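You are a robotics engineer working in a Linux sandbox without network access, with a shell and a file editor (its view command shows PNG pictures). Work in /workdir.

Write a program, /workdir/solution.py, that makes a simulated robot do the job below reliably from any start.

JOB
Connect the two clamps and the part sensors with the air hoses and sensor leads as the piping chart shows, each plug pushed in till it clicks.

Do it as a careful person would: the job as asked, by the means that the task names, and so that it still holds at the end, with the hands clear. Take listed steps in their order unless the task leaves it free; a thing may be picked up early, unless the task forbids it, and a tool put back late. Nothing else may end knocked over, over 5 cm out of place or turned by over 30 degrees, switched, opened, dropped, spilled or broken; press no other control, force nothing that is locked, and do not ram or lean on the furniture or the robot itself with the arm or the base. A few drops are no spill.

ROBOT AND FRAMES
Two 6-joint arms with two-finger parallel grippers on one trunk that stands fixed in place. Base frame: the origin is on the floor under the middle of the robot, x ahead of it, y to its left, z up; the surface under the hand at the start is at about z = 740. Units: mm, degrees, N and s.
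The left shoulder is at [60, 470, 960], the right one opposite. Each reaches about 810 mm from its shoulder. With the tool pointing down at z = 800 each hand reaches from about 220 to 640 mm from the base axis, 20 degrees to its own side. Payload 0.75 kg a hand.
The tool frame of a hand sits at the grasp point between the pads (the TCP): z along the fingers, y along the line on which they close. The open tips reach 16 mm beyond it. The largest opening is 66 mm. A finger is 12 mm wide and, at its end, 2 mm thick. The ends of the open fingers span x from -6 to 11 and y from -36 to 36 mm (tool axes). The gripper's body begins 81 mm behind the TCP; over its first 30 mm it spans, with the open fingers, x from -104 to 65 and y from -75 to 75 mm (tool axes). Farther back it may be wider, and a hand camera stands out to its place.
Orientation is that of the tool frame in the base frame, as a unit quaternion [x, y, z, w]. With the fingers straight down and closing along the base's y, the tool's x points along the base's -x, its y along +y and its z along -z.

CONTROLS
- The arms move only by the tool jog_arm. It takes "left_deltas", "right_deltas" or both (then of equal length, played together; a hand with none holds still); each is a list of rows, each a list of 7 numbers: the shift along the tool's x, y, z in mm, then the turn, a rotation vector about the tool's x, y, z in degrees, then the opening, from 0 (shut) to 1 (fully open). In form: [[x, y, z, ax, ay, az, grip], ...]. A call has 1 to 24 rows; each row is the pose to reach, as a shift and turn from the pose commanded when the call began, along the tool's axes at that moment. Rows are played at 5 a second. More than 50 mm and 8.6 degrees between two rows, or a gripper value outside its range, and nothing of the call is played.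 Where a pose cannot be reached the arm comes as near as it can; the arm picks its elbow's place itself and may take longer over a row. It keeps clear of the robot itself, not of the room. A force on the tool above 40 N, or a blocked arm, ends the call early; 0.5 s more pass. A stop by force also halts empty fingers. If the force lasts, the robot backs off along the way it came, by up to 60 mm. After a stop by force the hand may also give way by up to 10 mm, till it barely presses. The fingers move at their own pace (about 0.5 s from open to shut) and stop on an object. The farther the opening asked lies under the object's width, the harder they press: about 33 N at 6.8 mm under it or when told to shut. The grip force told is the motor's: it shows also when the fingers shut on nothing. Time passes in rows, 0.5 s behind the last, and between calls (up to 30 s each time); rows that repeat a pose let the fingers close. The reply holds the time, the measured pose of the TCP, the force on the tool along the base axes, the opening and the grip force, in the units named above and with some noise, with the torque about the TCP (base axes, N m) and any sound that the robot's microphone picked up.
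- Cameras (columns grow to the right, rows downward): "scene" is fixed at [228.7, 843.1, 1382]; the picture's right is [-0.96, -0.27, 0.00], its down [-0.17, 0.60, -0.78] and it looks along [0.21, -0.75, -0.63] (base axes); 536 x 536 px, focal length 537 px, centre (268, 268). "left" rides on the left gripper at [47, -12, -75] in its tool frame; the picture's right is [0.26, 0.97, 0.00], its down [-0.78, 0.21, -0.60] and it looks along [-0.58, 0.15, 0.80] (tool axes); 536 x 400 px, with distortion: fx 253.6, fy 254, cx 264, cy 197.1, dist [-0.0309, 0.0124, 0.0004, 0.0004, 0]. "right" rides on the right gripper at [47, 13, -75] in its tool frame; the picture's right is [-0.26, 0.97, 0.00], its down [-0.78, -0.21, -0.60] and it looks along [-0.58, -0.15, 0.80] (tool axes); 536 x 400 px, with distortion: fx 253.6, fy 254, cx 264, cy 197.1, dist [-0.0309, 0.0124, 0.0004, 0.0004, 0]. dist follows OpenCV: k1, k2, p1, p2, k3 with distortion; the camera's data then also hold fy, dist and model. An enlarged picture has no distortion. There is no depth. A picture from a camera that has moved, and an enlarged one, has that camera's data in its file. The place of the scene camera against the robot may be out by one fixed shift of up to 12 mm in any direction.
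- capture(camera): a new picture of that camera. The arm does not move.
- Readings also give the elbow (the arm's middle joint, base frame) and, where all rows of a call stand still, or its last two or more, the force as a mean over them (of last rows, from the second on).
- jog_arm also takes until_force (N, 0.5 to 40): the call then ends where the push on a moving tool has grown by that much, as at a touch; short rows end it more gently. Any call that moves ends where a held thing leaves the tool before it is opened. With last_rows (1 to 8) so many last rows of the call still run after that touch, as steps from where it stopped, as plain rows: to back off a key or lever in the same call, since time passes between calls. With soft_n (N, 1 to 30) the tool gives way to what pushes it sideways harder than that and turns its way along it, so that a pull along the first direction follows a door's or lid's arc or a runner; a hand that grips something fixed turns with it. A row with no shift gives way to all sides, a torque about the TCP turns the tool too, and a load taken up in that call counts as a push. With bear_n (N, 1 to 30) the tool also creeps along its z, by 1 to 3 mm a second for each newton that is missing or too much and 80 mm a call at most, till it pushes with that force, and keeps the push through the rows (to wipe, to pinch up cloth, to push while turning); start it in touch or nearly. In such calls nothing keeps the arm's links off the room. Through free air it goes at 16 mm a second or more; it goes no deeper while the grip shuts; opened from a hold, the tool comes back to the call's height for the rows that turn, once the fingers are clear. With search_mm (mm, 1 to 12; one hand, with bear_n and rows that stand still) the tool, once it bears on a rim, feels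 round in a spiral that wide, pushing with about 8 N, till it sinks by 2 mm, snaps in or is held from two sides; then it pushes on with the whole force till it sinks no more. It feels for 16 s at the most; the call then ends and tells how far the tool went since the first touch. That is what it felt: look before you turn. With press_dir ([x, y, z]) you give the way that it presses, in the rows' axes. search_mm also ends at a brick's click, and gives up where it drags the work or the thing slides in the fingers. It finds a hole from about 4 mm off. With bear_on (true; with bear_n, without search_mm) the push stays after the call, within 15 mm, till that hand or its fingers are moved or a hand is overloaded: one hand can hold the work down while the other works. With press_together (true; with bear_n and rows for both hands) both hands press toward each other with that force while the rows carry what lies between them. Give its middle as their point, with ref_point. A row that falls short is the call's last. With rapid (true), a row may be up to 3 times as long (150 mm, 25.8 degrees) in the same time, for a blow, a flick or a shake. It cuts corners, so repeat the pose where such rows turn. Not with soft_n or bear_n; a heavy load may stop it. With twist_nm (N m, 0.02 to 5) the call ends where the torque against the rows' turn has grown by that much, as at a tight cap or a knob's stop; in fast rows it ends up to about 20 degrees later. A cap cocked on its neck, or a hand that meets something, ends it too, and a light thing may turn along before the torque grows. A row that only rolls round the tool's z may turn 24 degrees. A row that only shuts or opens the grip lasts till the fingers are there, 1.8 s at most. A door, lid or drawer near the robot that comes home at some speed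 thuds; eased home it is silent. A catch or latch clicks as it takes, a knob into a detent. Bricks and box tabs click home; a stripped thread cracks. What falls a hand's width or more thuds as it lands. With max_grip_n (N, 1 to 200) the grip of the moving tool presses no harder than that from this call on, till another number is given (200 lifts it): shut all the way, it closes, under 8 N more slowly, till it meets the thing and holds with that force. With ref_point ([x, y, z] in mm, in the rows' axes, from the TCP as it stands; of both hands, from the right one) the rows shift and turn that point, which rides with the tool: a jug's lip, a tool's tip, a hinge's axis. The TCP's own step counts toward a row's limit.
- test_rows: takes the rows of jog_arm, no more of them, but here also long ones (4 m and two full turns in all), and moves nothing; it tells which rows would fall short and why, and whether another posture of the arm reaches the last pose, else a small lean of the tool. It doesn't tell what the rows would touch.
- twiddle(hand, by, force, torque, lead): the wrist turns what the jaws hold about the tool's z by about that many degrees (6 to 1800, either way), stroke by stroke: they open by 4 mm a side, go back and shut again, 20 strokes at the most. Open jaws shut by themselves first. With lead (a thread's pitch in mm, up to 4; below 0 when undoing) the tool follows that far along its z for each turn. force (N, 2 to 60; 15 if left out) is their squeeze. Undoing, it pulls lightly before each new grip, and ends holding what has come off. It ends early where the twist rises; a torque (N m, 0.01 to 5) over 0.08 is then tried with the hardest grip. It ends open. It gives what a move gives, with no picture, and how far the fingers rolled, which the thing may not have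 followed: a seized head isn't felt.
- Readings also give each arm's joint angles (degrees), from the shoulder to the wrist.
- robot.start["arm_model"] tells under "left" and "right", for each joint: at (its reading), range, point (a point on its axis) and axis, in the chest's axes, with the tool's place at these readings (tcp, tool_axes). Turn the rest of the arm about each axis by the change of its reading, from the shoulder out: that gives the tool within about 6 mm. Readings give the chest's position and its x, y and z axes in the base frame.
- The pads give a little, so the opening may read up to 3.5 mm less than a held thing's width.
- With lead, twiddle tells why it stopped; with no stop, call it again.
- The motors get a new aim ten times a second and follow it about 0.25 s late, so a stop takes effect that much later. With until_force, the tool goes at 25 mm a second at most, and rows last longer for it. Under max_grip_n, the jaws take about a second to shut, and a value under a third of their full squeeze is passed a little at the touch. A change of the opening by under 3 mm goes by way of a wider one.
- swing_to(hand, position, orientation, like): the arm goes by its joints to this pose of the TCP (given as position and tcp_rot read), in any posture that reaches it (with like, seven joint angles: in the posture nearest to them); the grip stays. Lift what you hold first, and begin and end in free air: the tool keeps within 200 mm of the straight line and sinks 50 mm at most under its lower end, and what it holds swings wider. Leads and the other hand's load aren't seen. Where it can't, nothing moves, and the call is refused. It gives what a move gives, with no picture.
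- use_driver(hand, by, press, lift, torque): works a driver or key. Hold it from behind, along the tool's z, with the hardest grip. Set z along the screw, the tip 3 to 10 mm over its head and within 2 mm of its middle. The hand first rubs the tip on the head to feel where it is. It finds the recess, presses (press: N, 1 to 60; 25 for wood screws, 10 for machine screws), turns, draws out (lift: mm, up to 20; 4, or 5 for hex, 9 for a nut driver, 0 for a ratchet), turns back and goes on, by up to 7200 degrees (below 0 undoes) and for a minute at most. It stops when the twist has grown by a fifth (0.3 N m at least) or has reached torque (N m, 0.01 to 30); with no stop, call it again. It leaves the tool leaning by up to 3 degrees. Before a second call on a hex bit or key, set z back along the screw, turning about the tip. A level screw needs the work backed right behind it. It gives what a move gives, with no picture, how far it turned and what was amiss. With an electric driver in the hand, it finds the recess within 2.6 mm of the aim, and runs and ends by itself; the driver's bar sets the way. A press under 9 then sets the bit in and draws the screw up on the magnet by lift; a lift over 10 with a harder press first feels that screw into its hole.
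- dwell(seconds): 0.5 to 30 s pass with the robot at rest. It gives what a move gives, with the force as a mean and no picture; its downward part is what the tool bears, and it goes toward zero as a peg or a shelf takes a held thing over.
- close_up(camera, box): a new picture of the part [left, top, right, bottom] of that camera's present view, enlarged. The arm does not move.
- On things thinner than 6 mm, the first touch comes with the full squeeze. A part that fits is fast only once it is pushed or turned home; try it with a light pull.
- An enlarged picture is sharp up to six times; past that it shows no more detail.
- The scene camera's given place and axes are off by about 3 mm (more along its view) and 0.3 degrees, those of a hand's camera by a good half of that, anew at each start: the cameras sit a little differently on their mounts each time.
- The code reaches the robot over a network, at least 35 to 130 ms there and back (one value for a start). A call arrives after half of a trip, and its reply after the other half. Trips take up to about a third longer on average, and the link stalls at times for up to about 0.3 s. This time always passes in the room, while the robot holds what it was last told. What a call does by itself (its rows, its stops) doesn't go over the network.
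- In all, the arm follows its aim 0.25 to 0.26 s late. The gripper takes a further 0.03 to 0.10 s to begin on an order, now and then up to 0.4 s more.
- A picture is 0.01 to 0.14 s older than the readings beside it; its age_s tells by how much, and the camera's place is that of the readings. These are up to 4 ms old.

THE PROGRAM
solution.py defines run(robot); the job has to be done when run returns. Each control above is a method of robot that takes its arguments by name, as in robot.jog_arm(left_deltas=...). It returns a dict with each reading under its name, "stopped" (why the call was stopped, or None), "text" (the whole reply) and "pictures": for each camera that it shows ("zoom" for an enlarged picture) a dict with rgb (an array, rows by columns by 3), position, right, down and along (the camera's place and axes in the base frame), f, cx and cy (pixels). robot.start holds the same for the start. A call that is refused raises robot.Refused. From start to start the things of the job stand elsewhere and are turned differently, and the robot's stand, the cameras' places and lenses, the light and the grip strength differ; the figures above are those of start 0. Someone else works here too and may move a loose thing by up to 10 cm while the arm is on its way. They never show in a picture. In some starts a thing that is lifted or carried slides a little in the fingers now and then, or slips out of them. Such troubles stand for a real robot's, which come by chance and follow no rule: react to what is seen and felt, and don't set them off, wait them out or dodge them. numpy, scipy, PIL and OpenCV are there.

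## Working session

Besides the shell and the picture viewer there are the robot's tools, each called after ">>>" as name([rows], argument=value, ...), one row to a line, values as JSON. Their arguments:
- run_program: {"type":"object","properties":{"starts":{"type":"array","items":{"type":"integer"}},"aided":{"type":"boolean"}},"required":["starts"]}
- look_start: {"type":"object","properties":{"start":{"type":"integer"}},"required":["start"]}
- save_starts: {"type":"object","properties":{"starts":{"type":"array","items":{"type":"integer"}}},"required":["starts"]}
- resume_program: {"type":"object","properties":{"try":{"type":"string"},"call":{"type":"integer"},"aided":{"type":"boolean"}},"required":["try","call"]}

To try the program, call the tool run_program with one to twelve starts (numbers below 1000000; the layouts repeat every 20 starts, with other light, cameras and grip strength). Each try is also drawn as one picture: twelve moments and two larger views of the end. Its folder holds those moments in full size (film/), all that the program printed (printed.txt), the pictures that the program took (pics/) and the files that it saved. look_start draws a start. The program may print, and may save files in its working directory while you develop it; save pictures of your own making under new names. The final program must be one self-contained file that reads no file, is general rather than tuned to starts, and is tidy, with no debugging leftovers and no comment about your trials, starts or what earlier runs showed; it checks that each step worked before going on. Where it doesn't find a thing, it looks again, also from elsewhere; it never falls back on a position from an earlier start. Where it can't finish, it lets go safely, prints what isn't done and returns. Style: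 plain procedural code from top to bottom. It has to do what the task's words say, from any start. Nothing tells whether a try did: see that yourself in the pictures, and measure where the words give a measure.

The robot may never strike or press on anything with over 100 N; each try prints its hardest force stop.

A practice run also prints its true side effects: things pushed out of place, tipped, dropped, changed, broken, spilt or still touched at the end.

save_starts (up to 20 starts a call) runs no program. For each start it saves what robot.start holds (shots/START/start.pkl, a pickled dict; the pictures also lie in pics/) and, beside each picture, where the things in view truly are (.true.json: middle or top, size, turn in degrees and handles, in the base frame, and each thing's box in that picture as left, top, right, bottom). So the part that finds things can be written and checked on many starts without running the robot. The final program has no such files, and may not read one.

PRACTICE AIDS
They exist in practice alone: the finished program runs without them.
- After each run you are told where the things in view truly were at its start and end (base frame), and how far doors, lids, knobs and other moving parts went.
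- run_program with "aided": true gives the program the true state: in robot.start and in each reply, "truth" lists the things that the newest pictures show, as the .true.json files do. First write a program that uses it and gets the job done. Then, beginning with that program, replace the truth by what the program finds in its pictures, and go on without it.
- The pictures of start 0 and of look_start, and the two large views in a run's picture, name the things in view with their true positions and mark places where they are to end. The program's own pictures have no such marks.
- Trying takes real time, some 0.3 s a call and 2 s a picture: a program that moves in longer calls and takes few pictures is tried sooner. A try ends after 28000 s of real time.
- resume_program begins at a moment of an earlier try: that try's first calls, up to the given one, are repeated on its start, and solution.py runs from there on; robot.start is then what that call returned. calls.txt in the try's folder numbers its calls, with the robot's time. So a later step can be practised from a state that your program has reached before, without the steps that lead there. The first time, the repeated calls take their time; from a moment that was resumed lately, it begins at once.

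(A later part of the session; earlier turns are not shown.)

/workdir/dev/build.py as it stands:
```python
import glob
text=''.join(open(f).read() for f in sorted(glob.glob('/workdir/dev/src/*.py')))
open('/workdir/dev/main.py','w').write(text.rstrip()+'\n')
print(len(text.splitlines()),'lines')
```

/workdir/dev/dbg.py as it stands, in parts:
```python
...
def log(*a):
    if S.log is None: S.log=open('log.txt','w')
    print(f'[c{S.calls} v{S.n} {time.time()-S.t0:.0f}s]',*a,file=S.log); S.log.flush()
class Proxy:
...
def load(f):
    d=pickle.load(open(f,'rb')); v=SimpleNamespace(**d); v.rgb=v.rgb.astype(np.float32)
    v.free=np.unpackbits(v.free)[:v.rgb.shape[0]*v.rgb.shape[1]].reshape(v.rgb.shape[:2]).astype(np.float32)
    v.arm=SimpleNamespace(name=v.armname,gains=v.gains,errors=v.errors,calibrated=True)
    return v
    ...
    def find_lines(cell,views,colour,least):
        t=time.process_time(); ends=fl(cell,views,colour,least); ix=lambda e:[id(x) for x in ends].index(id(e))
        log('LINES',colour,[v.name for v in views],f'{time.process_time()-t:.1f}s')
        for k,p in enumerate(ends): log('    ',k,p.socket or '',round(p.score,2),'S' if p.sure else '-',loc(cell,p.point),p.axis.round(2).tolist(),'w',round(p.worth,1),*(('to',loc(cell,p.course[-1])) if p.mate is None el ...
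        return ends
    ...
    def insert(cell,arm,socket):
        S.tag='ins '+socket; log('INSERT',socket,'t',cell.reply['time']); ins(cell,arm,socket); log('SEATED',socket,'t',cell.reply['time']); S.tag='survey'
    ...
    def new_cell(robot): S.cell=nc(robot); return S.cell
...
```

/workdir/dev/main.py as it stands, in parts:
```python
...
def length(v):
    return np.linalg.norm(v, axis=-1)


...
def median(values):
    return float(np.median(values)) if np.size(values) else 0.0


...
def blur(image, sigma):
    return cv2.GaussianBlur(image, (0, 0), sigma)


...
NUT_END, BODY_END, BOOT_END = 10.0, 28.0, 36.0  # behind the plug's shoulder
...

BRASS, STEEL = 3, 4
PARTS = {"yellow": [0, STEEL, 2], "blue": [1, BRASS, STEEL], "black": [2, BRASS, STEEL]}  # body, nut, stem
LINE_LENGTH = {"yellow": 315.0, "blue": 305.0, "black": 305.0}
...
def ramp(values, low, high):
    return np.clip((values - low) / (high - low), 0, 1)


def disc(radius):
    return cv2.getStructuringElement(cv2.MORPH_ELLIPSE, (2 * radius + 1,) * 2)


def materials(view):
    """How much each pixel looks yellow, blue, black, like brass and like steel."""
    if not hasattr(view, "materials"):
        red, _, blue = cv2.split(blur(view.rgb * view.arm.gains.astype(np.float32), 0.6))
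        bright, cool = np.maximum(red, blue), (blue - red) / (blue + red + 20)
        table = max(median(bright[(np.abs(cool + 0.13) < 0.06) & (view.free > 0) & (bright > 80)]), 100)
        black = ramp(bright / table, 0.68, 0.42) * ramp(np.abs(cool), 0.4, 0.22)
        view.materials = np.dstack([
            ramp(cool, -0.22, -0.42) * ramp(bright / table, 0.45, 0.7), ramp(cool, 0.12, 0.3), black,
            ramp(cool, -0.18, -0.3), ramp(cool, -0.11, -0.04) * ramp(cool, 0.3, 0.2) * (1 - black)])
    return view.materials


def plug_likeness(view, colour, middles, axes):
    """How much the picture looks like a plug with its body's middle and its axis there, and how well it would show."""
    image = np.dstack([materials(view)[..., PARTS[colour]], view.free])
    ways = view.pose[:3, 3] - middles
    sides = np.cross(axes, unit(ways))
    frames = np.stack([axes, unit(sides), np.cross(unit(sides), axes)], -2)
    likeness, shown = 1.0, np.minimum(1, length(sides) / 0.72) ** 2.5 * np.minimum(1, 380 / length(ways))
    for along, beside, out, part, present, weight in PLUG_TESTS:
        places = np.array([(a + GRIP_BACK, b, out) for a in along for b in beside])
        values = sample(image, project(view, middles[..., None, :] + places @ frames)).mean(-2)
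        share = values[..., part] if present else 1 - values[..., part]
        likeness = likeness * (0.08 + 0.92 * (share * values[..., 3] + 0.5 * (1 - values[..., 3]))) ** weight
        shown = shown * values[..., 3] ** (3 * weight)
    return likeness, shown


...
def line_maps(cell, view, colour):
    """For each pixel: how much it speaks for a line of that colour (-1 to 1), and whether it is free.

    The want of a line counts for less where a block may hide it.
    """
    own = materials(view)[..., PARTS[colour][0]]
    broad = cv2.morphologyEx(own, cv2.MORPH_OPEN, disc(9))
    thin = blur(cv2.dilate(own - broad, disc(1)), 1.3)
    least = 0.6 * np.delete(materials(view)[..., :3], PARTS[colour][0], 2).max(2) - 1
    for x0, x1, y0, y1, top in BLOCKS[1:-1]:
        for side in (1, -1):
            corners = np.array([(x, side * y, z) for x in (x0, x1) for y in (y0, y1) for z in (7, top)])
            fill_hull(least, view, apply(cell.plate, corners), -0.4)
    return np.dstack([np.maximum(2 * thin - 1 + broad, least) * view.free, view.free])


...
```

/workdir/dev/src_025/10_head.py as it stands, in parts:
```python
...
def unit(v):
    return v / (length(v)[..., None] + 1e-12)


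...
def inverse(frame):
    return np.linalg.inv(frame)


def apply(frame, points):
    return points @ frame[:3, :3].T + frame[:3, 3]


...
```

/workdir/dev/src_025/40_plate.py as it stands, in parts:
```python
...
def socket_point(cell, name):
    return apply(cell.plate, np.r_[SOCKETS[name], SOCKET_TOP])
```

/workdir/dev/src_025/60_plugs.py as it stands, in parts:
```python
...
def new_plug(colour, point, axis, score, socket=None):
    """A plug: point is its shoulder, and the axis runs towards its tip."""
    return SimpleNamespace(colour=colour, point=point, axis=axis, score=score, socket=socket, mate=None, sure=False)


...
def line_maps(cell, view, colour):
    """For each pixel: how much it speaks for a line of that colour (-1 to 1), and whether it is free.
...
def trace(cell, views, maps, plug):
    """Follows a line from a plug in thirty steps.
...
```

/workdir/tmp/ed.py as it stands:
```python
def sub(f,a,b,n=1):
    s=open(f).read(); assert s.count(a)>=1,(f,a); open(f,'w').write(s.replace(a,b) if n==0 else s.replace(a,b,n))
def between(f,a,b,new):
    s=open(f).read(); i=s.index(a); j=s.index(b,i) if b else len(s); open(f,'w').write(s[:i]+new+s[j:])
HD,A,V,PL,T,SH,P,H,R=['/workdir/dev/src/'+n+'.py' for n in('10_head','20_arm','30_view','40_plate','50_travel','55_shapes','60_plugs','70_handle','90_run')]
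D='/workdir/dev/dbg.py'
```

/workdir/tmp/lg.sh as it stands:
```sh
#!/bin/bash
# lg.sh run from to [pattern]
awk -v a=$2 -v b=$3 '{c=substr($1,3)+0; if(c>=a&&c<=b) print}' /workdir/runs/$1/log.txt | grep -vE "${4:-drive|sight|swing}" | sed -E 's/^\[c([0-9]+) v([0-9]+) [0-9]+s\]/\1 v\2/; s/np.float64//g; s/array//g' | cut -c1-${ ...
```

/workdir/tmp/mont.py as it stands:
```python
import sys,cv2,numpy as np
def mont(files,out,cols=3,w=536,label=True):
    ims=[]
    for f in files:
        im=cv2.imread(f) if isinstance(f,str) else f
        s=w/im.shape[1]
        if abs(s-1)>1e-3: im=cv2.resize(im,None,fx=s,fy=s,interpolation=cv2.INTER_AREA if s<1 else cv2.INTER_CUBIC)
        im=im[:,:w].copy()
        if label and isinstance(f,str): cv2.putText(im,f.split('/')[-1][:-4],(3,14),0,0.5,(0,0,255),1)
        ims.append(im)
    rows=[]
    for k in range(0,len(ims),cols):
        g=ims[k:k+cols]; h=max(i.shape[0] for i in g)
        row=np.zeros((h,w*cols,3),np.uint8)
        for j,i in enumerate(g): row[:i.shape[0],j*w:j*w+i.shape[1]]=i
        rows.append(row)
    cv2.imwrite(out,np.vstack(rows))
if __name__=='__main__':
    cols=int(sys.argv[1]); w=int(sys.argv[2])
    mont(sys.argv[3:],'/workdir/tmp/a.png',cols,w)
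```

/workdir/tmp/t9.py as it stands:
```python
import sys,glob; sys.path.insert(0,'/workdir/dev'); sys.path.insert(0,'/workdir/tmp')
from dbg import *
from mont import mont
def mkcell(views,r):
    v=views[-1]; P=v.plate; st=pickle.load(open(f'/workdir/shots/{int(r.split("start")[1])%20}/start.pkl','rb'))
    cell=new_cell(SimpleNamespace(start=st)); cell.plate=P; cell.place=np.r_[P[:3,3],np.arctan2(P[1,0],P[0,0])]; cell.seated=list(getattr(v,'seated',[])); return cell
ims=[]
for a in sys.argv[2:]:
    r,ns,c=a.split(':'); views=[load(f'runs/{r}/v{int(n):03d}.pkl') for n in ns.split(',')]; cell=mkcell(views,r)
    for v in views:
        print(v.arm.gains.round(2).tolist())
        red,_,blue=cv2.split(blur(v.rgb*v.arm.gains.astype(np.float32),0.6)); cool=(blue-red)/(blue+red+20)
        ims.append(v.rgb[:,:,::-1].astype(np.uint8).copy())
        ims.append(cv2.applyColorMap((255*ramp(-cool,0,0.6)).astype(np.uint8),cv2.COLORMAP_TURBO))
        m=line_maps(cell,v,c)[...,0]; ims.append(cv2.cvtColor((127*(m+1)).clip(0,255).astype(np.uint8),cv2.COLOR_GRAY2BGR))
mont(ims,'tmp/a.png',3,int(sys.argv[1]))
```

View /workdir/tmp/a.png

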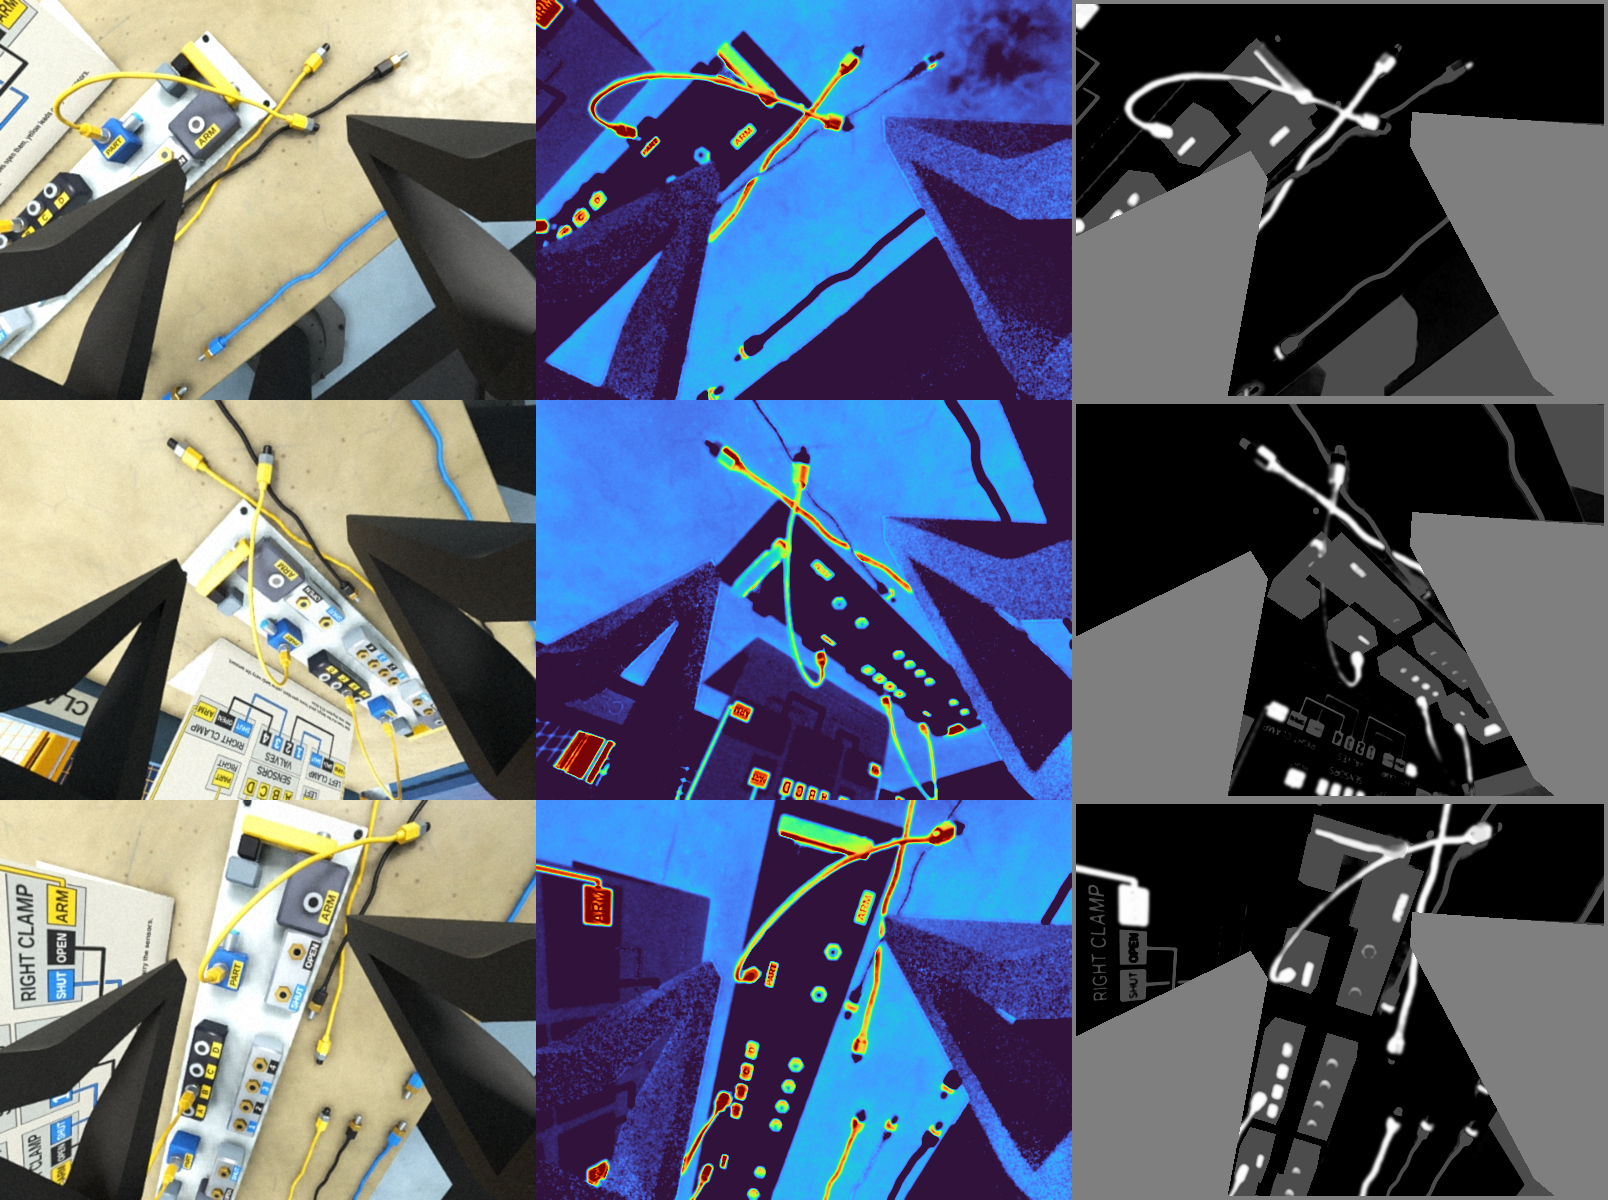

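```bash
cd /workdir; cp dev/main.py tmp/main_025.py; cat > tmp/e1.py <<'E'
import sys; sys.path.insert(0,'/workdir/tmp')
from ed import *
sub(P,'BRASS, STEEL = 3, 4\n','BRASS, STEEL, PALE_LEAD = 3, 4, 5\n')
between(P,'def materials(view):','def plug_likeness','''def materials(view):
    """How much each pixel looks yellow, blue, black, like brass, like steel, and like a lead paled by glare."""
    if not hasattr(view, "materials"):
        red, _, blue = cv2.split(blur(view.rgb * view.arm.gains.astype(np.float32), 0.6))
        bright, cool = np.maximum(red, blue), (blue - red) / (blue + red + 20)
        table = max(median(bright[(np.abs(cool + 0.13) < 0.06) & (view.free > 0) & (bright > 80)]), 100)
        black = ramp(bright / table, 0.68, 0.42) * ramp(np.abs(cool), 0.4, 0.22)
        ridge = ramp(cv2.morphologyEx(-cool, cv2.MORPH_TOPHAT, disc(6)), 0.04, 0.1)
        view.materials = np.dstack([
            ramp(cool, -0.22, -0.42) * ramp(bright / table, 0.45, 0.7), ramp(cool, 0.12, 0.3), black,
            ramp(cool, -0.18, -0.3), ramp(cool, -0.11, -0.04) * ramp(cool, 0.3, 0.2) * (1 - black),
            ridge * ramp(cool, -0.17, -0.25) * ramp(bright / table, 0.85, 1.05)])
    return view.materials


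''')
sub(P,'''    own = materials(view)[..., PARTS[colour][0]]
    broad''','''    own = materials(view)[..., [0, PALE_LEAD] if colour == "yellow" else PARTS[colour][:1]].max(2)
    broad''')
E
python3 tmp/e1.py && python3 dev/build.py && timeout 100 python3 tmp/t9.py 536 025_start29:32,33,35:yellow
cat > tmp/reg.py <<'E'
import sys,glob,re; sys.path.insert(0,'/workdir/dev'); sys.path.insert(0,'/workdir/tmp')
from dbg import *
import importlib
OLD=importlib.import_module(sys.argv[1])
def mkcell(views,r):
    v=views[-1]; P=v.plate; st=pickle.load(open(f'/workdir/shots/{int(r.split("start")[1])%20}/start.pkl','rb'))
    cell=new_cell(SimpleNamespace(start=st)); cell.plate=P; cell.place=np.r_[P[:3,3],np.arctan2(P[1,0],P[0,0])]; cell.seated=list(getattr(v,'seated',[])); return cell
colour=sys.argv[2]
for f in sorted(sum([glob.glob(f'/workdir/runs/{r}*/log.txt') for r in sys.argv[3:]],[])):
    run=f.split('/')[-2]; out=[]
    for l in open(f):
        m=re.search(r'LINES '+colour+r' (\[.*?\])',l)
        if m and len(eval(m[1]))==2:
            res=[]
            for mod in (OLD,M):
                views=[load(f'runs/{run}/v{n:03d}.pkl') for n in eval(m[1])]; cell=mkcell(views,run)
                ends=mod.find_lines(cell,views,colour,0.25); e=[e for e in ends if e.socket]
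                if not e: break
                e=e[0]; res.append((e.worth,e.mate))
            if len(res)==2:
                (a,ma),(b,mb)=res
                same='' if (ma is None)==(mb is None) and (ma is None or length(ma.point-mb.point)<5) else '(DIFF)'
                out.append(f"{eval(m[1])[0]}:{a:.0f}{'m' if ma else '-'}>{b:.0f}{'m' if mb else '-'}{same}")
    print(run,*out,flush=True)
E
(timeout 500 python3 tmp/reg.py main_025 yellow 024 > tmp/r1.txt &) ; timeout 500 python3 tmp/reg.py main_025 yellow 025; cat tmp/r1.txt
```

```text
1711 lines
[1.0, 1.0, 1.02]
[1.0, 1.0, 1.02]
[1.0, 1.0, 1.02]
025_start21 18:21m>24m 32:23m>26m 45:25m>26m 58:24m>25m
025_start25 18:23m>26m 31:25m>26m 45:24m>25m 58:24m>26m
025_start26 18:18m>23m 32:25m>26m 46:25m>26m 60:26m>26m
025_start29 19:17m>26m 32:8->22m(DIFF) 43:9->24m(DIFF) 57:21m>24m 71:4->21m(DIFF)
025_start30 18:26m>27m 31:24m>25m 45:26m>27m 58:23m>24m
025_start32 19:21m>25m 34:11->13- 48:20m>22m 61:21m>23m
025_start35 18:26m>26m 31:24m>26m 44:24m>25m 58:23m>25m
025_start36 18:23m>25m 36:21m>25m 49:26m>26m 62:21m>23m
025_start38 18:21m>26m 31:23m>25m 44:23m>23m 57:24m>25m
025_start39 18:24m>26m 31:25m>26m 47:25m>26m 61:21m>23m
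024_start0 18:26m>27m 31:26m>26m 49:23m>23m 63:26m>26m
024_start11 21:25m>26m 34:25m>25m 37:25m>25m 50:25m>25m 64:21m>21m
024_start13 18:25m>26m 31:24m>25m 44:25m>26m 60:23m>25m
024_start14 18:26m>26m 31:26m>26m 44:26m>26m 57:25m>25m
024_start17 18:25m>26m 31:26m>26m 44:25m>26m 57:24m>25m
024_start2 28:21m>23m 41:24m>26m 55:24m>25m 68:11->13m(DIFF)
024_start3 18:22m>24m 31:26m>26m 44:24m>26m 58:22m>24m
024_start8 23:22m>25m 36:24m>25m 40:24m>25m 53:21m>23m 66:24m>25m
```

View /workdir/tmp/a.png

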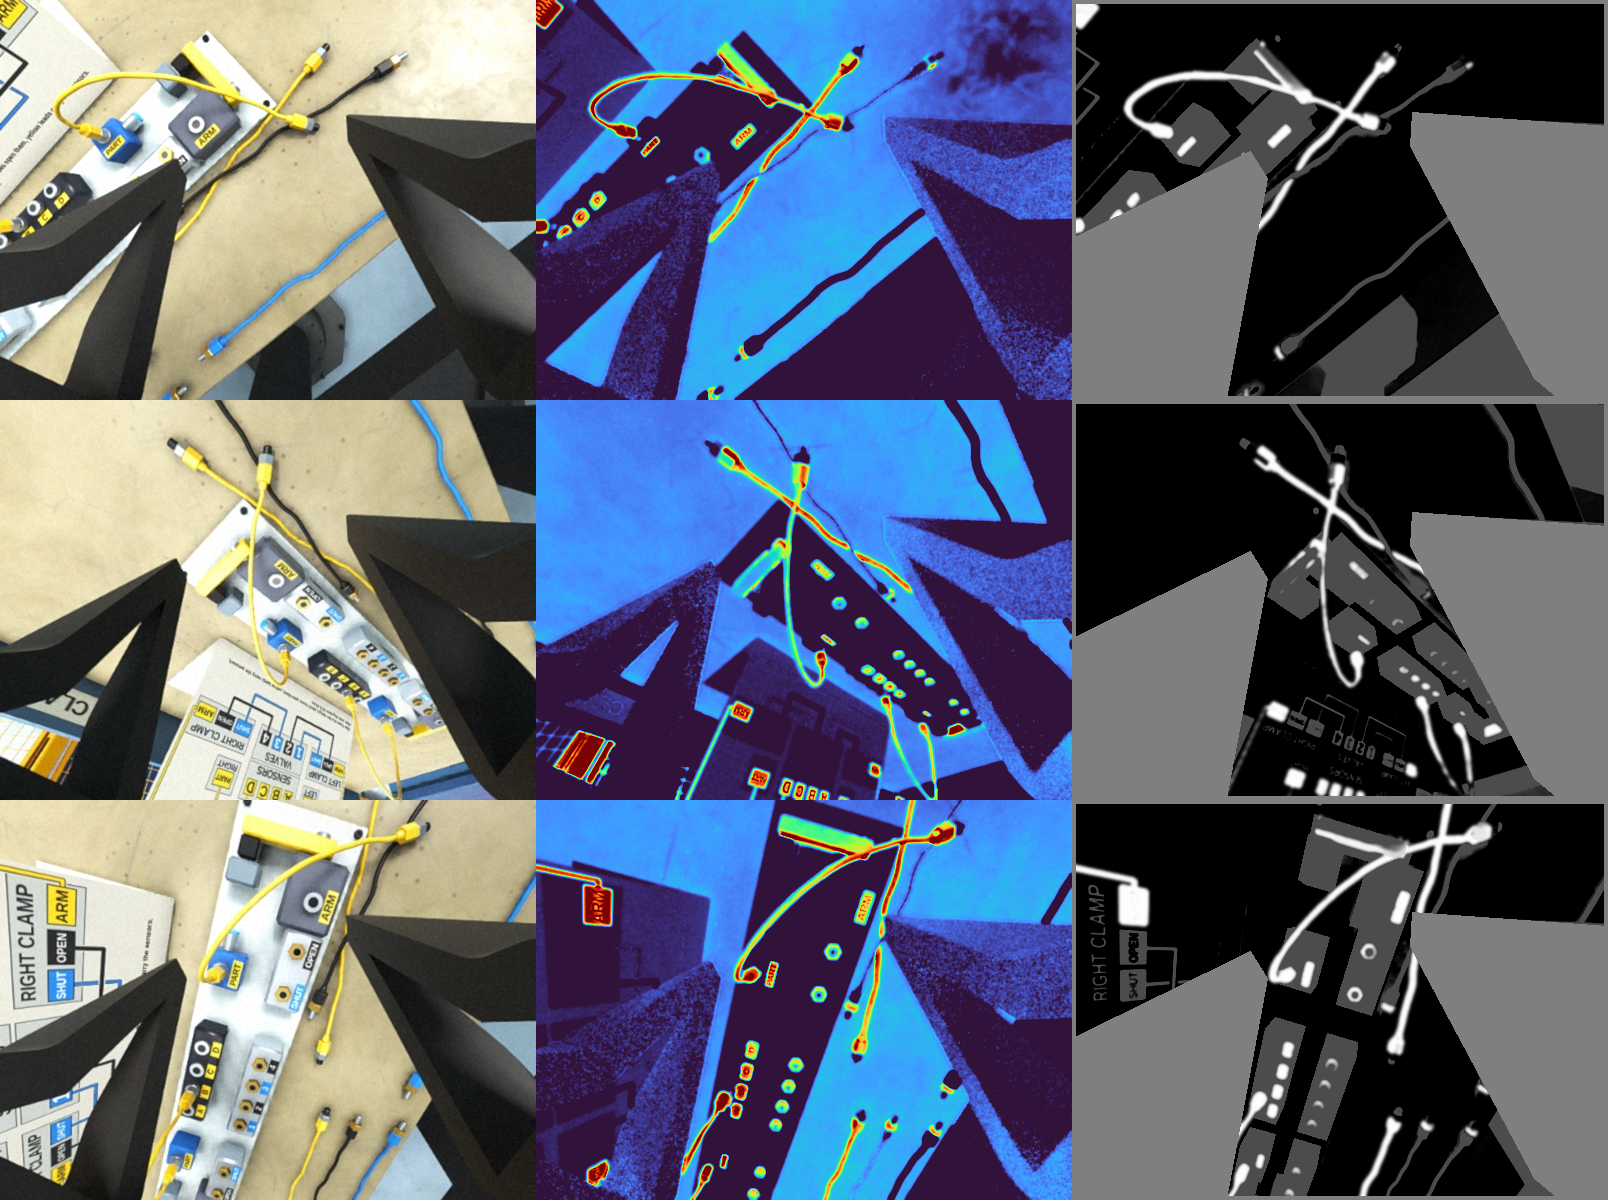

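```bash
cd /workdir; V=1 timeout 100 python3 tmp/t8.py 2 024_start2:68,69:yellow 025_start32:34,35:yellow; tmp/lg.sh 024_start2 250 300 | grep -E "TAKE|LINES|     [0-9] " | head -20; cp dev/main.py tmp/main_new.py; for c in blue black; do for f in runs/02[45]*/log.txt; do echo -n "$(echo $f | cut -d/ -f2) $c: "; awk -v c=$c '/LINES/{on=($5==c)} on && /(SHUT|OPEN| [1-4]) 1.0 - /{ n=split($0,a," w "); split(a[2],b," "); printf "%s:%s%s ", $2, b[1], (b[2]=="mate"?"m":"-")}' $f; echo; done; done
```

```text
024_start2:68,69:yellow [167, 343] ['A', 'right ARM']
    0 yel  0.47 - [-213, -435, 85] [-0.54, 0.14, -0.83] w 12.7 mate 1
    1 yel right ARM 1.0 - [-40, -265, 52] [-0.0, -0.0, -1.0] w 12.7 mate 0
025_start32:34,35:yellow [120, 144] ['B', 'right PART']
    0 yel  0.54 - [-61, -458, 9] [0.53, -0.85, -0.0] w 13.6 to [31, -221, 134]
    1 yel  0.36 - [-107, -375, 89] [-0.72, -0.4, -0.56] w 4.2 to [-50, -321, 63]
    2 yel right PART 1.0 - [40, -162, 52] [-0.0, -0.0, -1.0] w 12.8 to [-100, -348, 15]
267 v63 LINES yellow [61, 62, 63] 1.0s
267 v63      0  0.76 S [-189, -349, 9] [0.09, -0.99, -0.08] w 27.4 mate 1
267 v63      1  0.67 S [-201, 34, 11] [-0.05, 0.99, 0.11] w 27.4 mate 0
267 v63 LINES blue [61, 62, 63] 0.9s
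267 v63      0  0.68 S [-262, 1, 9] [0.04, 0.99, 0.1] w 27.2 mate 1
267 v63      1  0.62 S [-281, -373, 8] [-0.01, -1.0, -0.01] w 27.2 mate 0
267 v63 LINES black [61, 62, 63] 1.7s
267 v63      0  0.76 S [-218, -57, 11] [-0.01, 0.99, 0.17] w 14.0 to [-222, -395, 6]
267 v63      1  0.51 - [-208, 52, 12] [-0.25, -0.79, -0.56] w 2.2 to [-185, 373, 4]
267 v63      2  0.37 - [-233, -415, 60] [0.1, -0.87, -0.48] w -1.2 to [-221, -174, 27]
267 v63      3  0.35 - [-20, -339, 134] [0.35, -0.93, 0.1] w -0.5 to [-44, -22, 86]
267 v63 TAKE right ARM [-201, 34, 11] [-0.05, 0.99, 0.11] cost 2.2 right 56.0 [0.01, -0.11, 0.99] t 489.3
296 v69 LINES yellow [68, 69] 1.1s
296 v69      0  0.47 - [-213, -435, 85] [-0.54, 0.14, -0.83] w 3.3 to [-190, -423, 50]
296 v69      1 right ARM 1.0 - [-40, -265, 52] [-0.0, -0.0, -1.0] w 11.1 to [-155, -423, 12]
298 v70 LINES yellow [68, 69, 70] 1.5s
298 v70      0  0.79 S [-195, -421, 8] [-0.97, 0.05, -0.22] w 24.3 mate 1
298 v70      1 right ARM 1.0 - [-40, -265, 52] [-0.0, -0.0, -1.0] w 24.3 mate 0
298 v70 TAKE D [-195, -421, 8] [-0.97, 0.05, -0.22] cost 2.3 right 50.0 [-0.22, 0.01, 0.98] t 541.1
024_start0 blue: v80:8.8- v81:11.5- v82:23.6m v98:25.9m v99:25.0m 
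024_start11 blue: v78:26.0m v91:26.5m 
024_start13 blue: v74:26.2m v87:26.3m 
024_start14 blue: v72:25.3m v85:24.0m 
024_start17 blue: v72:26.2m v85:27.0m 
024_start2 blue: v83:25.9m v101:25.7m 
024_start3 blue: v73:25.9m v85:16.9m v86:24.8m v99:23.4m v102:25.8m 
024_start8 blue: v81:23.5m v84:24.9m v97:24.3m 
025_start21 blue: v72:26.7m v85:26.1m 
025_start25 blue: v72:26.2m v85:26.3m 
025_start26 blue: v74:26.2m v87:26.2m 
025_start29 blue: v87:26.1m v100:26.4m 
025_start30 blue: v72:26.5m v85:26.6m 
025_start32 blue: v75:26.0m v92:25.5m 
025_start35 blue: v72:26.4m v86:25.5m 
025_start36 blue: v76:26.4m v90:26.7m 
025_start38 blue: v72:25.5m v85:26.6m 
025_start39 blue: v75:12.0- v76:12.4- v77:24.2m v90:26.7m 
024_start0 black: v112:24.3m v128:23.6m 
024_start11 black: v104:22.7m v117:21.1m v118:12.4- v119:23.6m 
024_start13 black: v100:21.7m v101:21.4m v115:21.5m 
024_start14 black: v98:25.2m v112:25.6m 
024_start17 black: v98:24.2m v111:23.4m 
024_start2 black: v114:24.2m v127:24.9m 
024_start3 black: v115:23.7m v128:11.5- v129:12.5- v130:12.0- v132:11.5- v133:13.8m v134:10.5- v136:10.1- v137:22.3m v140:7.4- v141:11.8m v142:19.9m 
024_start8 black: v111:23.7m v124:23.6m 
025_start21 black: v98:26.3m v111:24.2m 
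025_start25 black: v98:13.1- v99:12.1- v100:10.9- v102:20.6m v103:21.4m v116:25.3m 
025_start26 black: v100:25.4m v116:25.1m 
025_start29 black: v113:22.3m v127:24.8m 
025_start30 black: v98:23.8m v114:13.8m v115:24.6m v116:24.2m 
025_start32 black: v108:14.7m v109:23.7m v123:23.2m 
025_start35 black: v101:24.4m v114:23.3m 
025_start36 black: v104:24.2m v118:23.3m 
025_start38 black: v99:24.9m v116:22.5m 
025_start39 black: v103:12.6- v104:9.3- v105:9.4- v107:9.4- v108:7.4- v109:7.9- v111:7.5- v112:7.7- v114:11.7- v115:15.1m v116:11.6m v118:10.4- v119:22.2m v133:22.9m 
```

View /workdir/tmp/a.png

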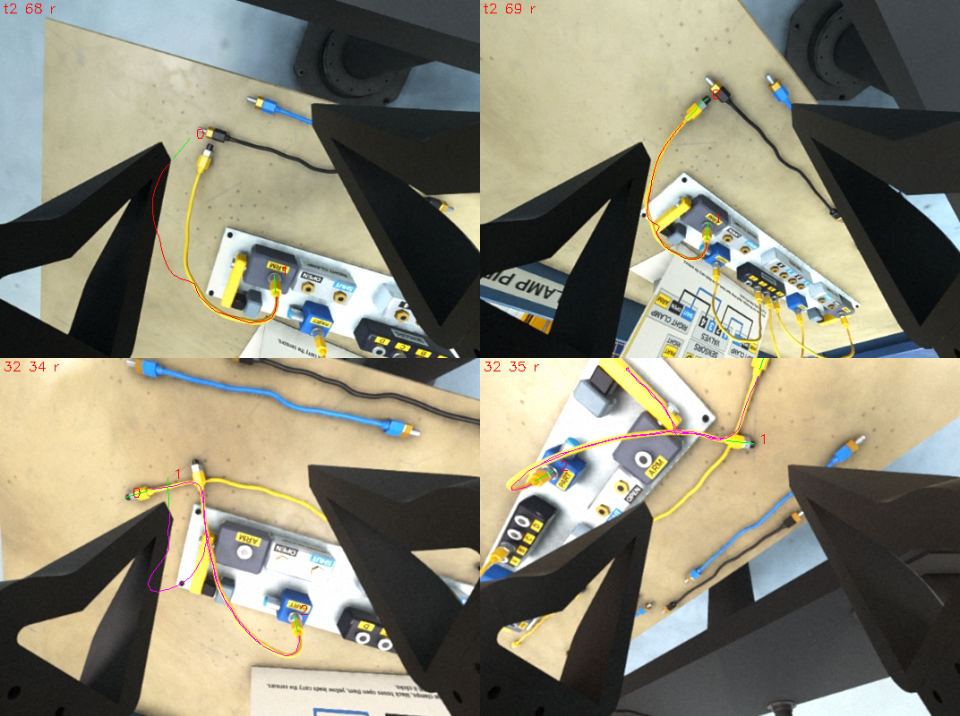

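```bash
cd /workdir; grep -nE "LINES|     [0-9] |TAKE|TROUBLE|offer|PULL" runs/025_start39/log.txt | awk -F'v' '{split($2,a," "); if (a[1]>=95 && a[1]<=120) print}' | sed -E 's/^[0-9]+:\[c([0-9]+) v([0-9]+) [0-9]+s\]/\1 v\2/' | cut -c1-150 | head -90; V=1 timeout 100 python3 tmp/t8.py 3 025_start39:102,103,104,105,106,107:black
```

```text
418 v97 LINES yellow [95, 96, 97] 1.1s
418 v97 LINES blue [95, 96, 97] 0.9s
418 v97      0  0.47 - [-54, 18, 91] [-0.36, 0.93, -0.11] w 6.9 to [49, -256, 8]
418 v97 LINES black [95, 96, 97] 2.2s
418 v97      0  0.85 S [-204, 442, 10] [0.05, 1.0, -0.0] w 26.4 mate 1
418 v97      1  0.83 S [-205, 72, 11] [0.01, -0.99, 0.1] w 26.4 mate 0
418 v97      2  0.8 S [-235, 22, 8] [0.0, 1.0, -0.02] w 6.7 to [-259, -316, 12]
418 v97      3  0.34 - [-5, 276, 134] [0.23, 0.96, 0.18] w 3.2 to [92, 17, 1]
418 v97    offer 4.3 black [-204, 442, 10] left OPEN 1.7 None
418 v97    offer 14.0 black [-205, 72, 11] left OPEN 2.0 None
418 v97    offer 15.5 black [-205, 72, 11] left OPEN 2.0 [-230, 405, 9]
418 v97    offer 3.7 black [-205, 72, 11] 2 3.0 None
418 v97    offer 5.0 black [-205, 72, 11] 2 3.0 [-230, 213, 9]
418 v97 TAKE 2 [-205, 72, 11] [0.01, -0.99, 0.1] cost 3.0 right 73.0 [-0.0, 0.1, 0.99] t 714.2
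451 v103 LINES black [102, 103] 1.9s
451 v103      0  0.72 - [-236, 22, 10] [-0.06, 0.93, -0.37] w 7.9 to [-230, 71, 80]
451 v103      1 2 1.0 - [-40, 18, 52] [-0.0, -0.0, -1.0] w 12.6 to [68, 54, 15]
454 v104 LINES black [102, 103, 104] 3.2s
454 v104      0  0.72 - [-236, 22, 10] [-0.06, 0.93, -0.37] w 12.0 mate 1
454 v104      1  0.48 - [-181, -282, 72] [0.01, -1.0, 0.09] w 12.0 mate 0
454 v104      2 2 1.0 - [-40, 18, 52] [-0.0, -0.0, -1.0] w 9.3 to [-79, 226, 37]
457 v105 LINES black [102, 103, 104, 105] 4.7s
457 v105      0  0.72 - [-236, 22, 10] [-0.06, 0.93, -0.37] w 10.4 to [-227, -310, 13]
457 v105      1  0.43 - [-182, -283, 71] [-0.01, -1.0, 0.03] w 2.8 to [-228, 9, 15]
457 v105      2 2 1.0 - [-40, 18, 52] [-0.0, -0.0, -1.0] w 9.4 to [-77, 224, 40]
461 v107 LINES black [102, 103, 104, 105, 106, 107] 8.0s
461 v107      0  0.84 S [-236, 23, 9] [0.0, 1.0, -0.0] w 11.7 to [-231, -315, 11]
461 v107      1  0.33 - [-180, -280, 73] [-0.04, -1.0, -0.01] w -0.5 to [-232, 7, 12]
461 v107      2  0.26 S [-84, 252, 11] [-0.07, 1.0, 0.0] w 7.8 to [-33, 17, 117]
461 v107      3 2 1.0 - [-40, 18, 52] [-0.0, -0.0, -1.0] w 9.4 to [-77, 224, 39]
463 v108 LINES black [102, 103, 104, 105, 106, 107, 108] 8.9s
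463 v108      0  0.79 S [-236, 23, 8] [-0.01, 1.0, 0.02] w 10.8 to [-229, -315, 10]
463 v108      1  0.32 S [-85, 252, 12] [-0.06, 1.0, 0.0] w 6.5 to [-32, 21, 121]
463 v108      2  0.31 - [-180, -280, 73] [-0.04, -1.0, -0.01] w 0.5 to [-228, 12, 19]
463 v108      3 2 1.0 - [-40, 18, 52] [-0.0, -0.0, -1.0] w 7.4 to [-79, 225, 40]
465 v109 LINES black [102, 103, 104, 105, 106, 107, 108, 109] 10.5s
465 v109      0  0.79 S [-236, 23, 8] [-0.01, 1.0, 0.02] w 10.8 to [-229, -315, 10]
465 v109      1  0.31 - [-180, -280, 73] [-0.04, -1.0, -0.01] w 0.5 to [-227, 11, 21]
465 v109      2  0.29 S [-85, 252, 13] [-0.07, 1.0, 0.01] w 6.2 to [-34, 18, 117]
465 v109      3 2 1.0 - [-40, 18, 52] [-0.0, -0.0, -1.0] w 7.9 to [-79, 226, 38]
470 v111 LINES black [102, 103, 104, 105, 106, 107, 108, 109, 110, 111] 17.9s
470 v111      0  0.83 S [-235, 23, 8] [0.0, 1.0, 0.02] w 11.3 to [-229, -315, 12]
470 v111      1  0.31 - [-180, -280, 73] [-0.04, -1.0, -0.01] w 0.3 to [-230, 10, 18]
470 v111      2  0.29 S [-85, 252, 12] [-0.07, 1.0, -0.01] w 5.5 to [-36, 22, 125]
470 v111      3  0.29 - [-13, -313, 137] [0.37, -0.92, -0.08] w -5.8 to [-41, -396, 1]
470 v111      4 2 1.0 - [-40, 18, 52] [-0.0, -0.0, -1.0] w 7.5 to [-78, 225, 37]
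474 v112 LINES black [102, 103, 104, 105, 106, 107, 108, 109, 110, 111, 112] 17.7s
474 v112      0  0.83 S [-235, 23, 8] [0.0, 1.0, 0.02] w 11.3 to [-229, -315, 12]
474 v112      1  0.31 - [-180, -280, 73] [-0.04, -1.0, -0.01] w 0.5 to [-230, 10, 18]
474 v112      2  0.29 - [-13, -313, 137] [0.37, -0.92, -0.08] w -5.8 to [-35, -399, 0]
474 v112      3  0.27 S [-85, 251, 11] [-0.06, 1.0, -0.02] w 6.0 to [-35, 22, 121]
474 v112      4 2 1.0 - [-40, 18, 52] [-0.0, -0.0, -1.0] w 7.7 to [-78, 225, 39]
474 v112 TROUBLE NotFound('the free end of the line at 2 does not show')
480 v114 LINES black [113, 114] 1.7s
480 v114      0  0.54 - [-237, 50, 49] [0.0, 0.99, -0.12] w 6.8 to [-231, -266, 6]
480 v114      1  0.36 - [-212, 47, 55] [-0.39, 0.51, -0.77] w 6.3 to [-208, -227, 60]
480 v114      2 2 1.0 - [-40, 18, 52] [-0.0, -0.0, -1.0] w 11.7 to [-63, 218, 36]
483 v115 LINES black [113, 114, 115] 3.0s
483 v115      0  0.54 - [-237, 50, 49] [0.0, 0.99, -0.12] w 7.0 to [-215, -261, 44]
483 v115      1  0.36 - [-213, 47, 56] [-0.39, 0.53, -0.76] w 9.4 to [-214, -243, 46]
483 v115      2  0.3 - [42, 320, 59] [0.81, 0.41, -0.42] w 5.7 to [-19, 316, 62]
483 v115      3  0.27 - [-1, 180, 117] [0.59, 0.12, -0.8] w 3.8 to [-32, -37, 21]
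483 v115      4  0.26 - [-83, 283, 89] [-0.17, 0.36, -0.92] w 15.1 mate 5
483 v115      5 2 1.0 - [-40, 18, 52] [-0.0, -0.0, -1.0] w 15.1 mate 4
485 v116 LINES black [113, 114, 115, 116] 4.4s
485 v116      0  0.54 - [-237, 50, 49] [0.0, 0.99, -0.12] w 7.0 to [-215, -261, 44]
485 v116      1  0.36 - [-213, 47, 56] [-0.39, 0.53, -0.76] w 9.4 to [-212, -239, 49]
485 v116      2  0.3 - [42, 320, 59] [0.81, 0.41, -0.42] w 7.0 to [-33, 334, 118]
485 v116      3  0.26 S [-85, 251, 11] [-0.09, 1.0, -0.01] w 11.6 mate 4
485 v116      4 2 1.0 - [-40, 18, 52] [-0.0, -0.0, -1.0] w 11.6 mate 3
489 v118 LINES black [113, 114, 115, 116, 117, 118] 8.1s
489 v118      0  0.76 S [-235, 22, 9] [-0.02, 1.0, 0.02] w 10.5 to [-222, -313, 21]
489 v118      1  0.33 S [-85, 250, 11] [-0.08, 1.0, -0.03] w 6.8 to [-38, 20, 116]
489 v118      2  0.3 - [41, 321, 61] [0.8, 0.43, -0.41] w 4.2 to [20, 329, 107]
489 v118      3 2 1.0 - [-40, 18, 52] [-0.0, -0.0, -1.0] w 10.4 to [-79, 225, 39]
491 v119 LINES black [113, 114, 115, 116, 117, 118, 119] 8.1s
491 v119      0  0.76 S [-235, 23, 10] [-0.03, 1.0, 0.02] w 9.9 to [-220, -305, 24]
491 v119      1  0.33 S [-84, 249, 17] [-0.17, 0.76, -0.62] w 22.2 mate 2
491 v119      2 2 1.0 - [-40, 18, 52] [-0.0, -0.0, -1.0] w 22.2 mate 1
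491 v119 TAKE left OPEN [-84, 249, 17] [-0.17, 0.76, -0.62] cost 9.1 left 62.0 [-0.98, -0.05, 0.2] t 939.7
025_start39:102,103,104,105,106,107:black [320, 202, 300, 280, 85, 276] ['3', '2']
    0 bla  0.84 S [-236, 23, 9] [0.0, 1.0, -0.0] w 11.7 to [-231, -315, 11]
    1 bla  0.33 - [-180, -280, 73] [-0.04, -1.0, -0.01] w -0.5 to [-232, 7, 12]
    2 bla  0.26 S [-84, 252, 11] [-0.07, 1.0, 0.0] w 7.8 to [-33, 17, 117]
    3 bla 2 1.0 - [-40, 18, 52] [-0.0, -0.0, -1.0] w 9.4 to [-77, 224, 39]
```

View /workdir/tmp/a.png

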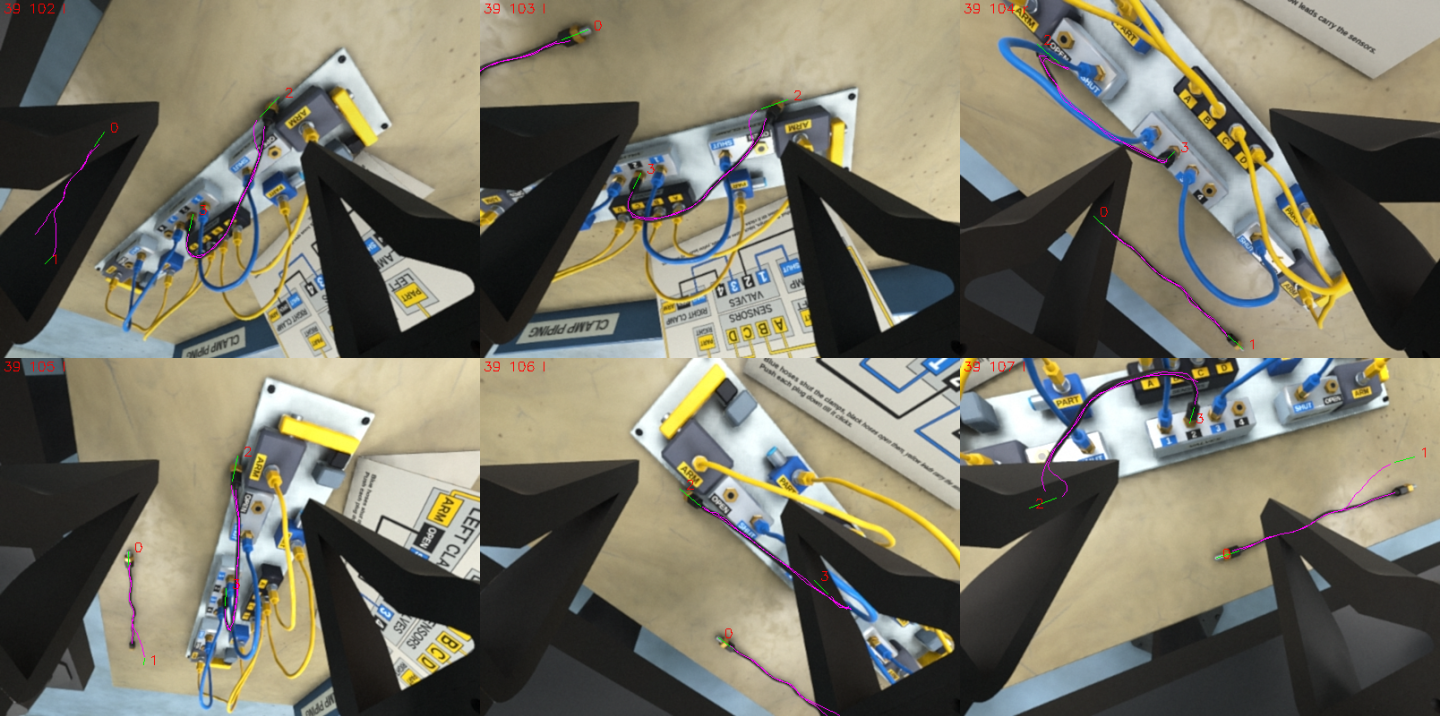

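```bash
cd /workdir; cat > tmp/reg2.py <<'E'
import sys,glob,re; sys.path.insert(0,'/workdir/dev'); sys.path.insert(0,'/workdir/tmp')
from dbg import *
def mkcell(views,r):
    v=views[-1]; P=v.plate; st=pickle.load(open(f'/workdir/shots/{int(r.split("start")[1])%20}/start.pkl','rb'))
    cell=new_cell(SimpleNamespace(start=st)); cell.plate=P; cell.place=np.r_[P[:3,3],np.arctan2(P[1,0],P[0,0])]; cell.seated=list(getattr(v,'seated',[])); return cell
for f in sorted(sum([glob.glob(f'/workdir/runs/{r}*/log.txt') for r in sys.argv[1:]],[])):
    run=f.split('/')[-2]; pend=[]; last=None
    for l in open(f):
        m=re.search(r'LINES (\w+) (\[.*?\])',l)
        if m: last=(m[1],eval(m[2]))
        m=re.search(r'\]\s+\d (.+) 1.0 - ',l)
        if m and last and last[1][0]!=None: pend.append((*last,m[1]))
        m=re.search(r'TAKE (.*?) (\[.*?\]) (\[.*?\]) cost',l)
        if m:
            out=[]
            for colour,ns,name in pend:
                if len(pend)<2: break
                views=[load(f'runs/{run}/v{n:03d}.pkl') for n in ns]; cell=mkcell(views,run)
                e=new_plug(colour,socket_point(cell,name),-Z,1.0,name); t=trace(cell,views,[line_maps(cell,v,colour) for v in views],e)
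                c=t[30][0][0]; ax=unit(c[-1]-c[-4]); g=apply(inverse(cell.plate),c[-1]+BOOT_END*ax); ax=cell.plate[:3,:3].T@ax
                out.append(f"n{len(ns)} s{t[30][2][0]:.0f} d{length(g-eval(m[2])):.0f} a{np.degrees(np.arccos(min(1,ax@unit(np.array(eval(m[3])))))):.0f} |")
            if out: print(run,pend[0][0],pend[0][2],pend[0][1][0],*out,flush=True)
            pend=[]
E
(timeout 500 python3 tmp/reg2.py 024 > tmp/r1.txt &) ; timeout 500 python3 tmp/reg2.py 025; sleep 5; cat tmp/r1.txt
```

```text
025_start25 black left OPEN 97 n2 s21 d147 a78 | n3 s23 d35 a32 | n4 s21 d18 a25 | n6 s22 d7 a17 | n7 s22 d9 a16 |
025_start29 yellow right PART 32 n2 s23 d7 a13 | n3 s22 d12 a15 | n4 s23 d11 a15 | n6 s24 d10 a14 | n7 s22 d10 a15 | n8 s21 d11 a16 | n10 s21 d10 a16 | n11 s22 d10 a16 | n2 s24 d8 a14 | n3 s25 d10 a15 |
025_start29 yellow right ARM 71 n2 s21 d8 a19 | n3 s23 d12 a21 | n4 s24 d21 a27 |
025_start30 yellow right PART 31 n2 s26 d223 a91 | n3 s26 d8 a10 |
025_start30 black right OPEN 113 n2 s24 d8 a9 | n3 s25 d9 a9 | n4 s25 d9 a9 |
025_start32 yellow right PART 34 n2 s27 d17 a21 | n3 s26 d7 a13 |
025_start32 black left OPEN 107 n2 s24 d14 a13 | n3 s24 d8 a8 |
025_start35 yellow left ARM 44 n2 s26 d19 a22 | n3 s26 d12 a13 |
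025_start39 blue left SHUT 74 n2 s22 d247 a72 | n3 s21 d12 a15 | n4 s24 d10 a13 |
025_start39 black 2 102 n2 s26 d274 a92 | n3 s21 d13 a23 | n4 s21 d13 a23 | n6 s21 d16 a28 | n7 s20 d13 a25 | n8 s20 d11 a19 | n10 s20 d12 a21 | n11 s20 d11 a21 | n2 s24 d32 a32 | n3 s23 d15 a26 | n4 s24 d8 a20 | n6 s23 d13 a25 | n7 s23 d13 a25 |
024_start0 blue left SHUT 79 n2 s17 d190 a91 | n3 s22 d22 a18 | n4 s24 d16 a7 |
024_start0 blue right SHUT 97 n2 s26 d9 a19 | n3 s26 d7 a18 |
024_start11 black right OPEN 116 n2 s25 d11 a21 | n3 s25 d8 a18 | n4 s24 d9 a18 |
024_start13 black left OPEN 99 n2 s25 d226 a85 | n3 s22 d9 a12 |
024_start2 yellow right ARM 68 n2 s26 d7 a11 | n3 s26 d10 a13 |
024_start3 yellow left ARM 44 n2 s26 d14 a17 | n3 s26 d13 a12 |
024_start3 blue left SHUT 84 n2 s21 d22 a25 | n3 s25 d2 a12 |
024_start3 black 4 127 n2 s10 d419 a115 | n3 s23 d150 a20 | n4 s21 d28 a17 | n6 s25 d65 a10 | n7 s23 d9 a11 | n8 s23 d13 a17 | n10 s21 d17 a22 | n11 s22 d16 a20 |
024_start3 black 4 139 n2 s15 d87 a14 | n3 s15 d36 a22 | n4 s23 d32 a28 |
```

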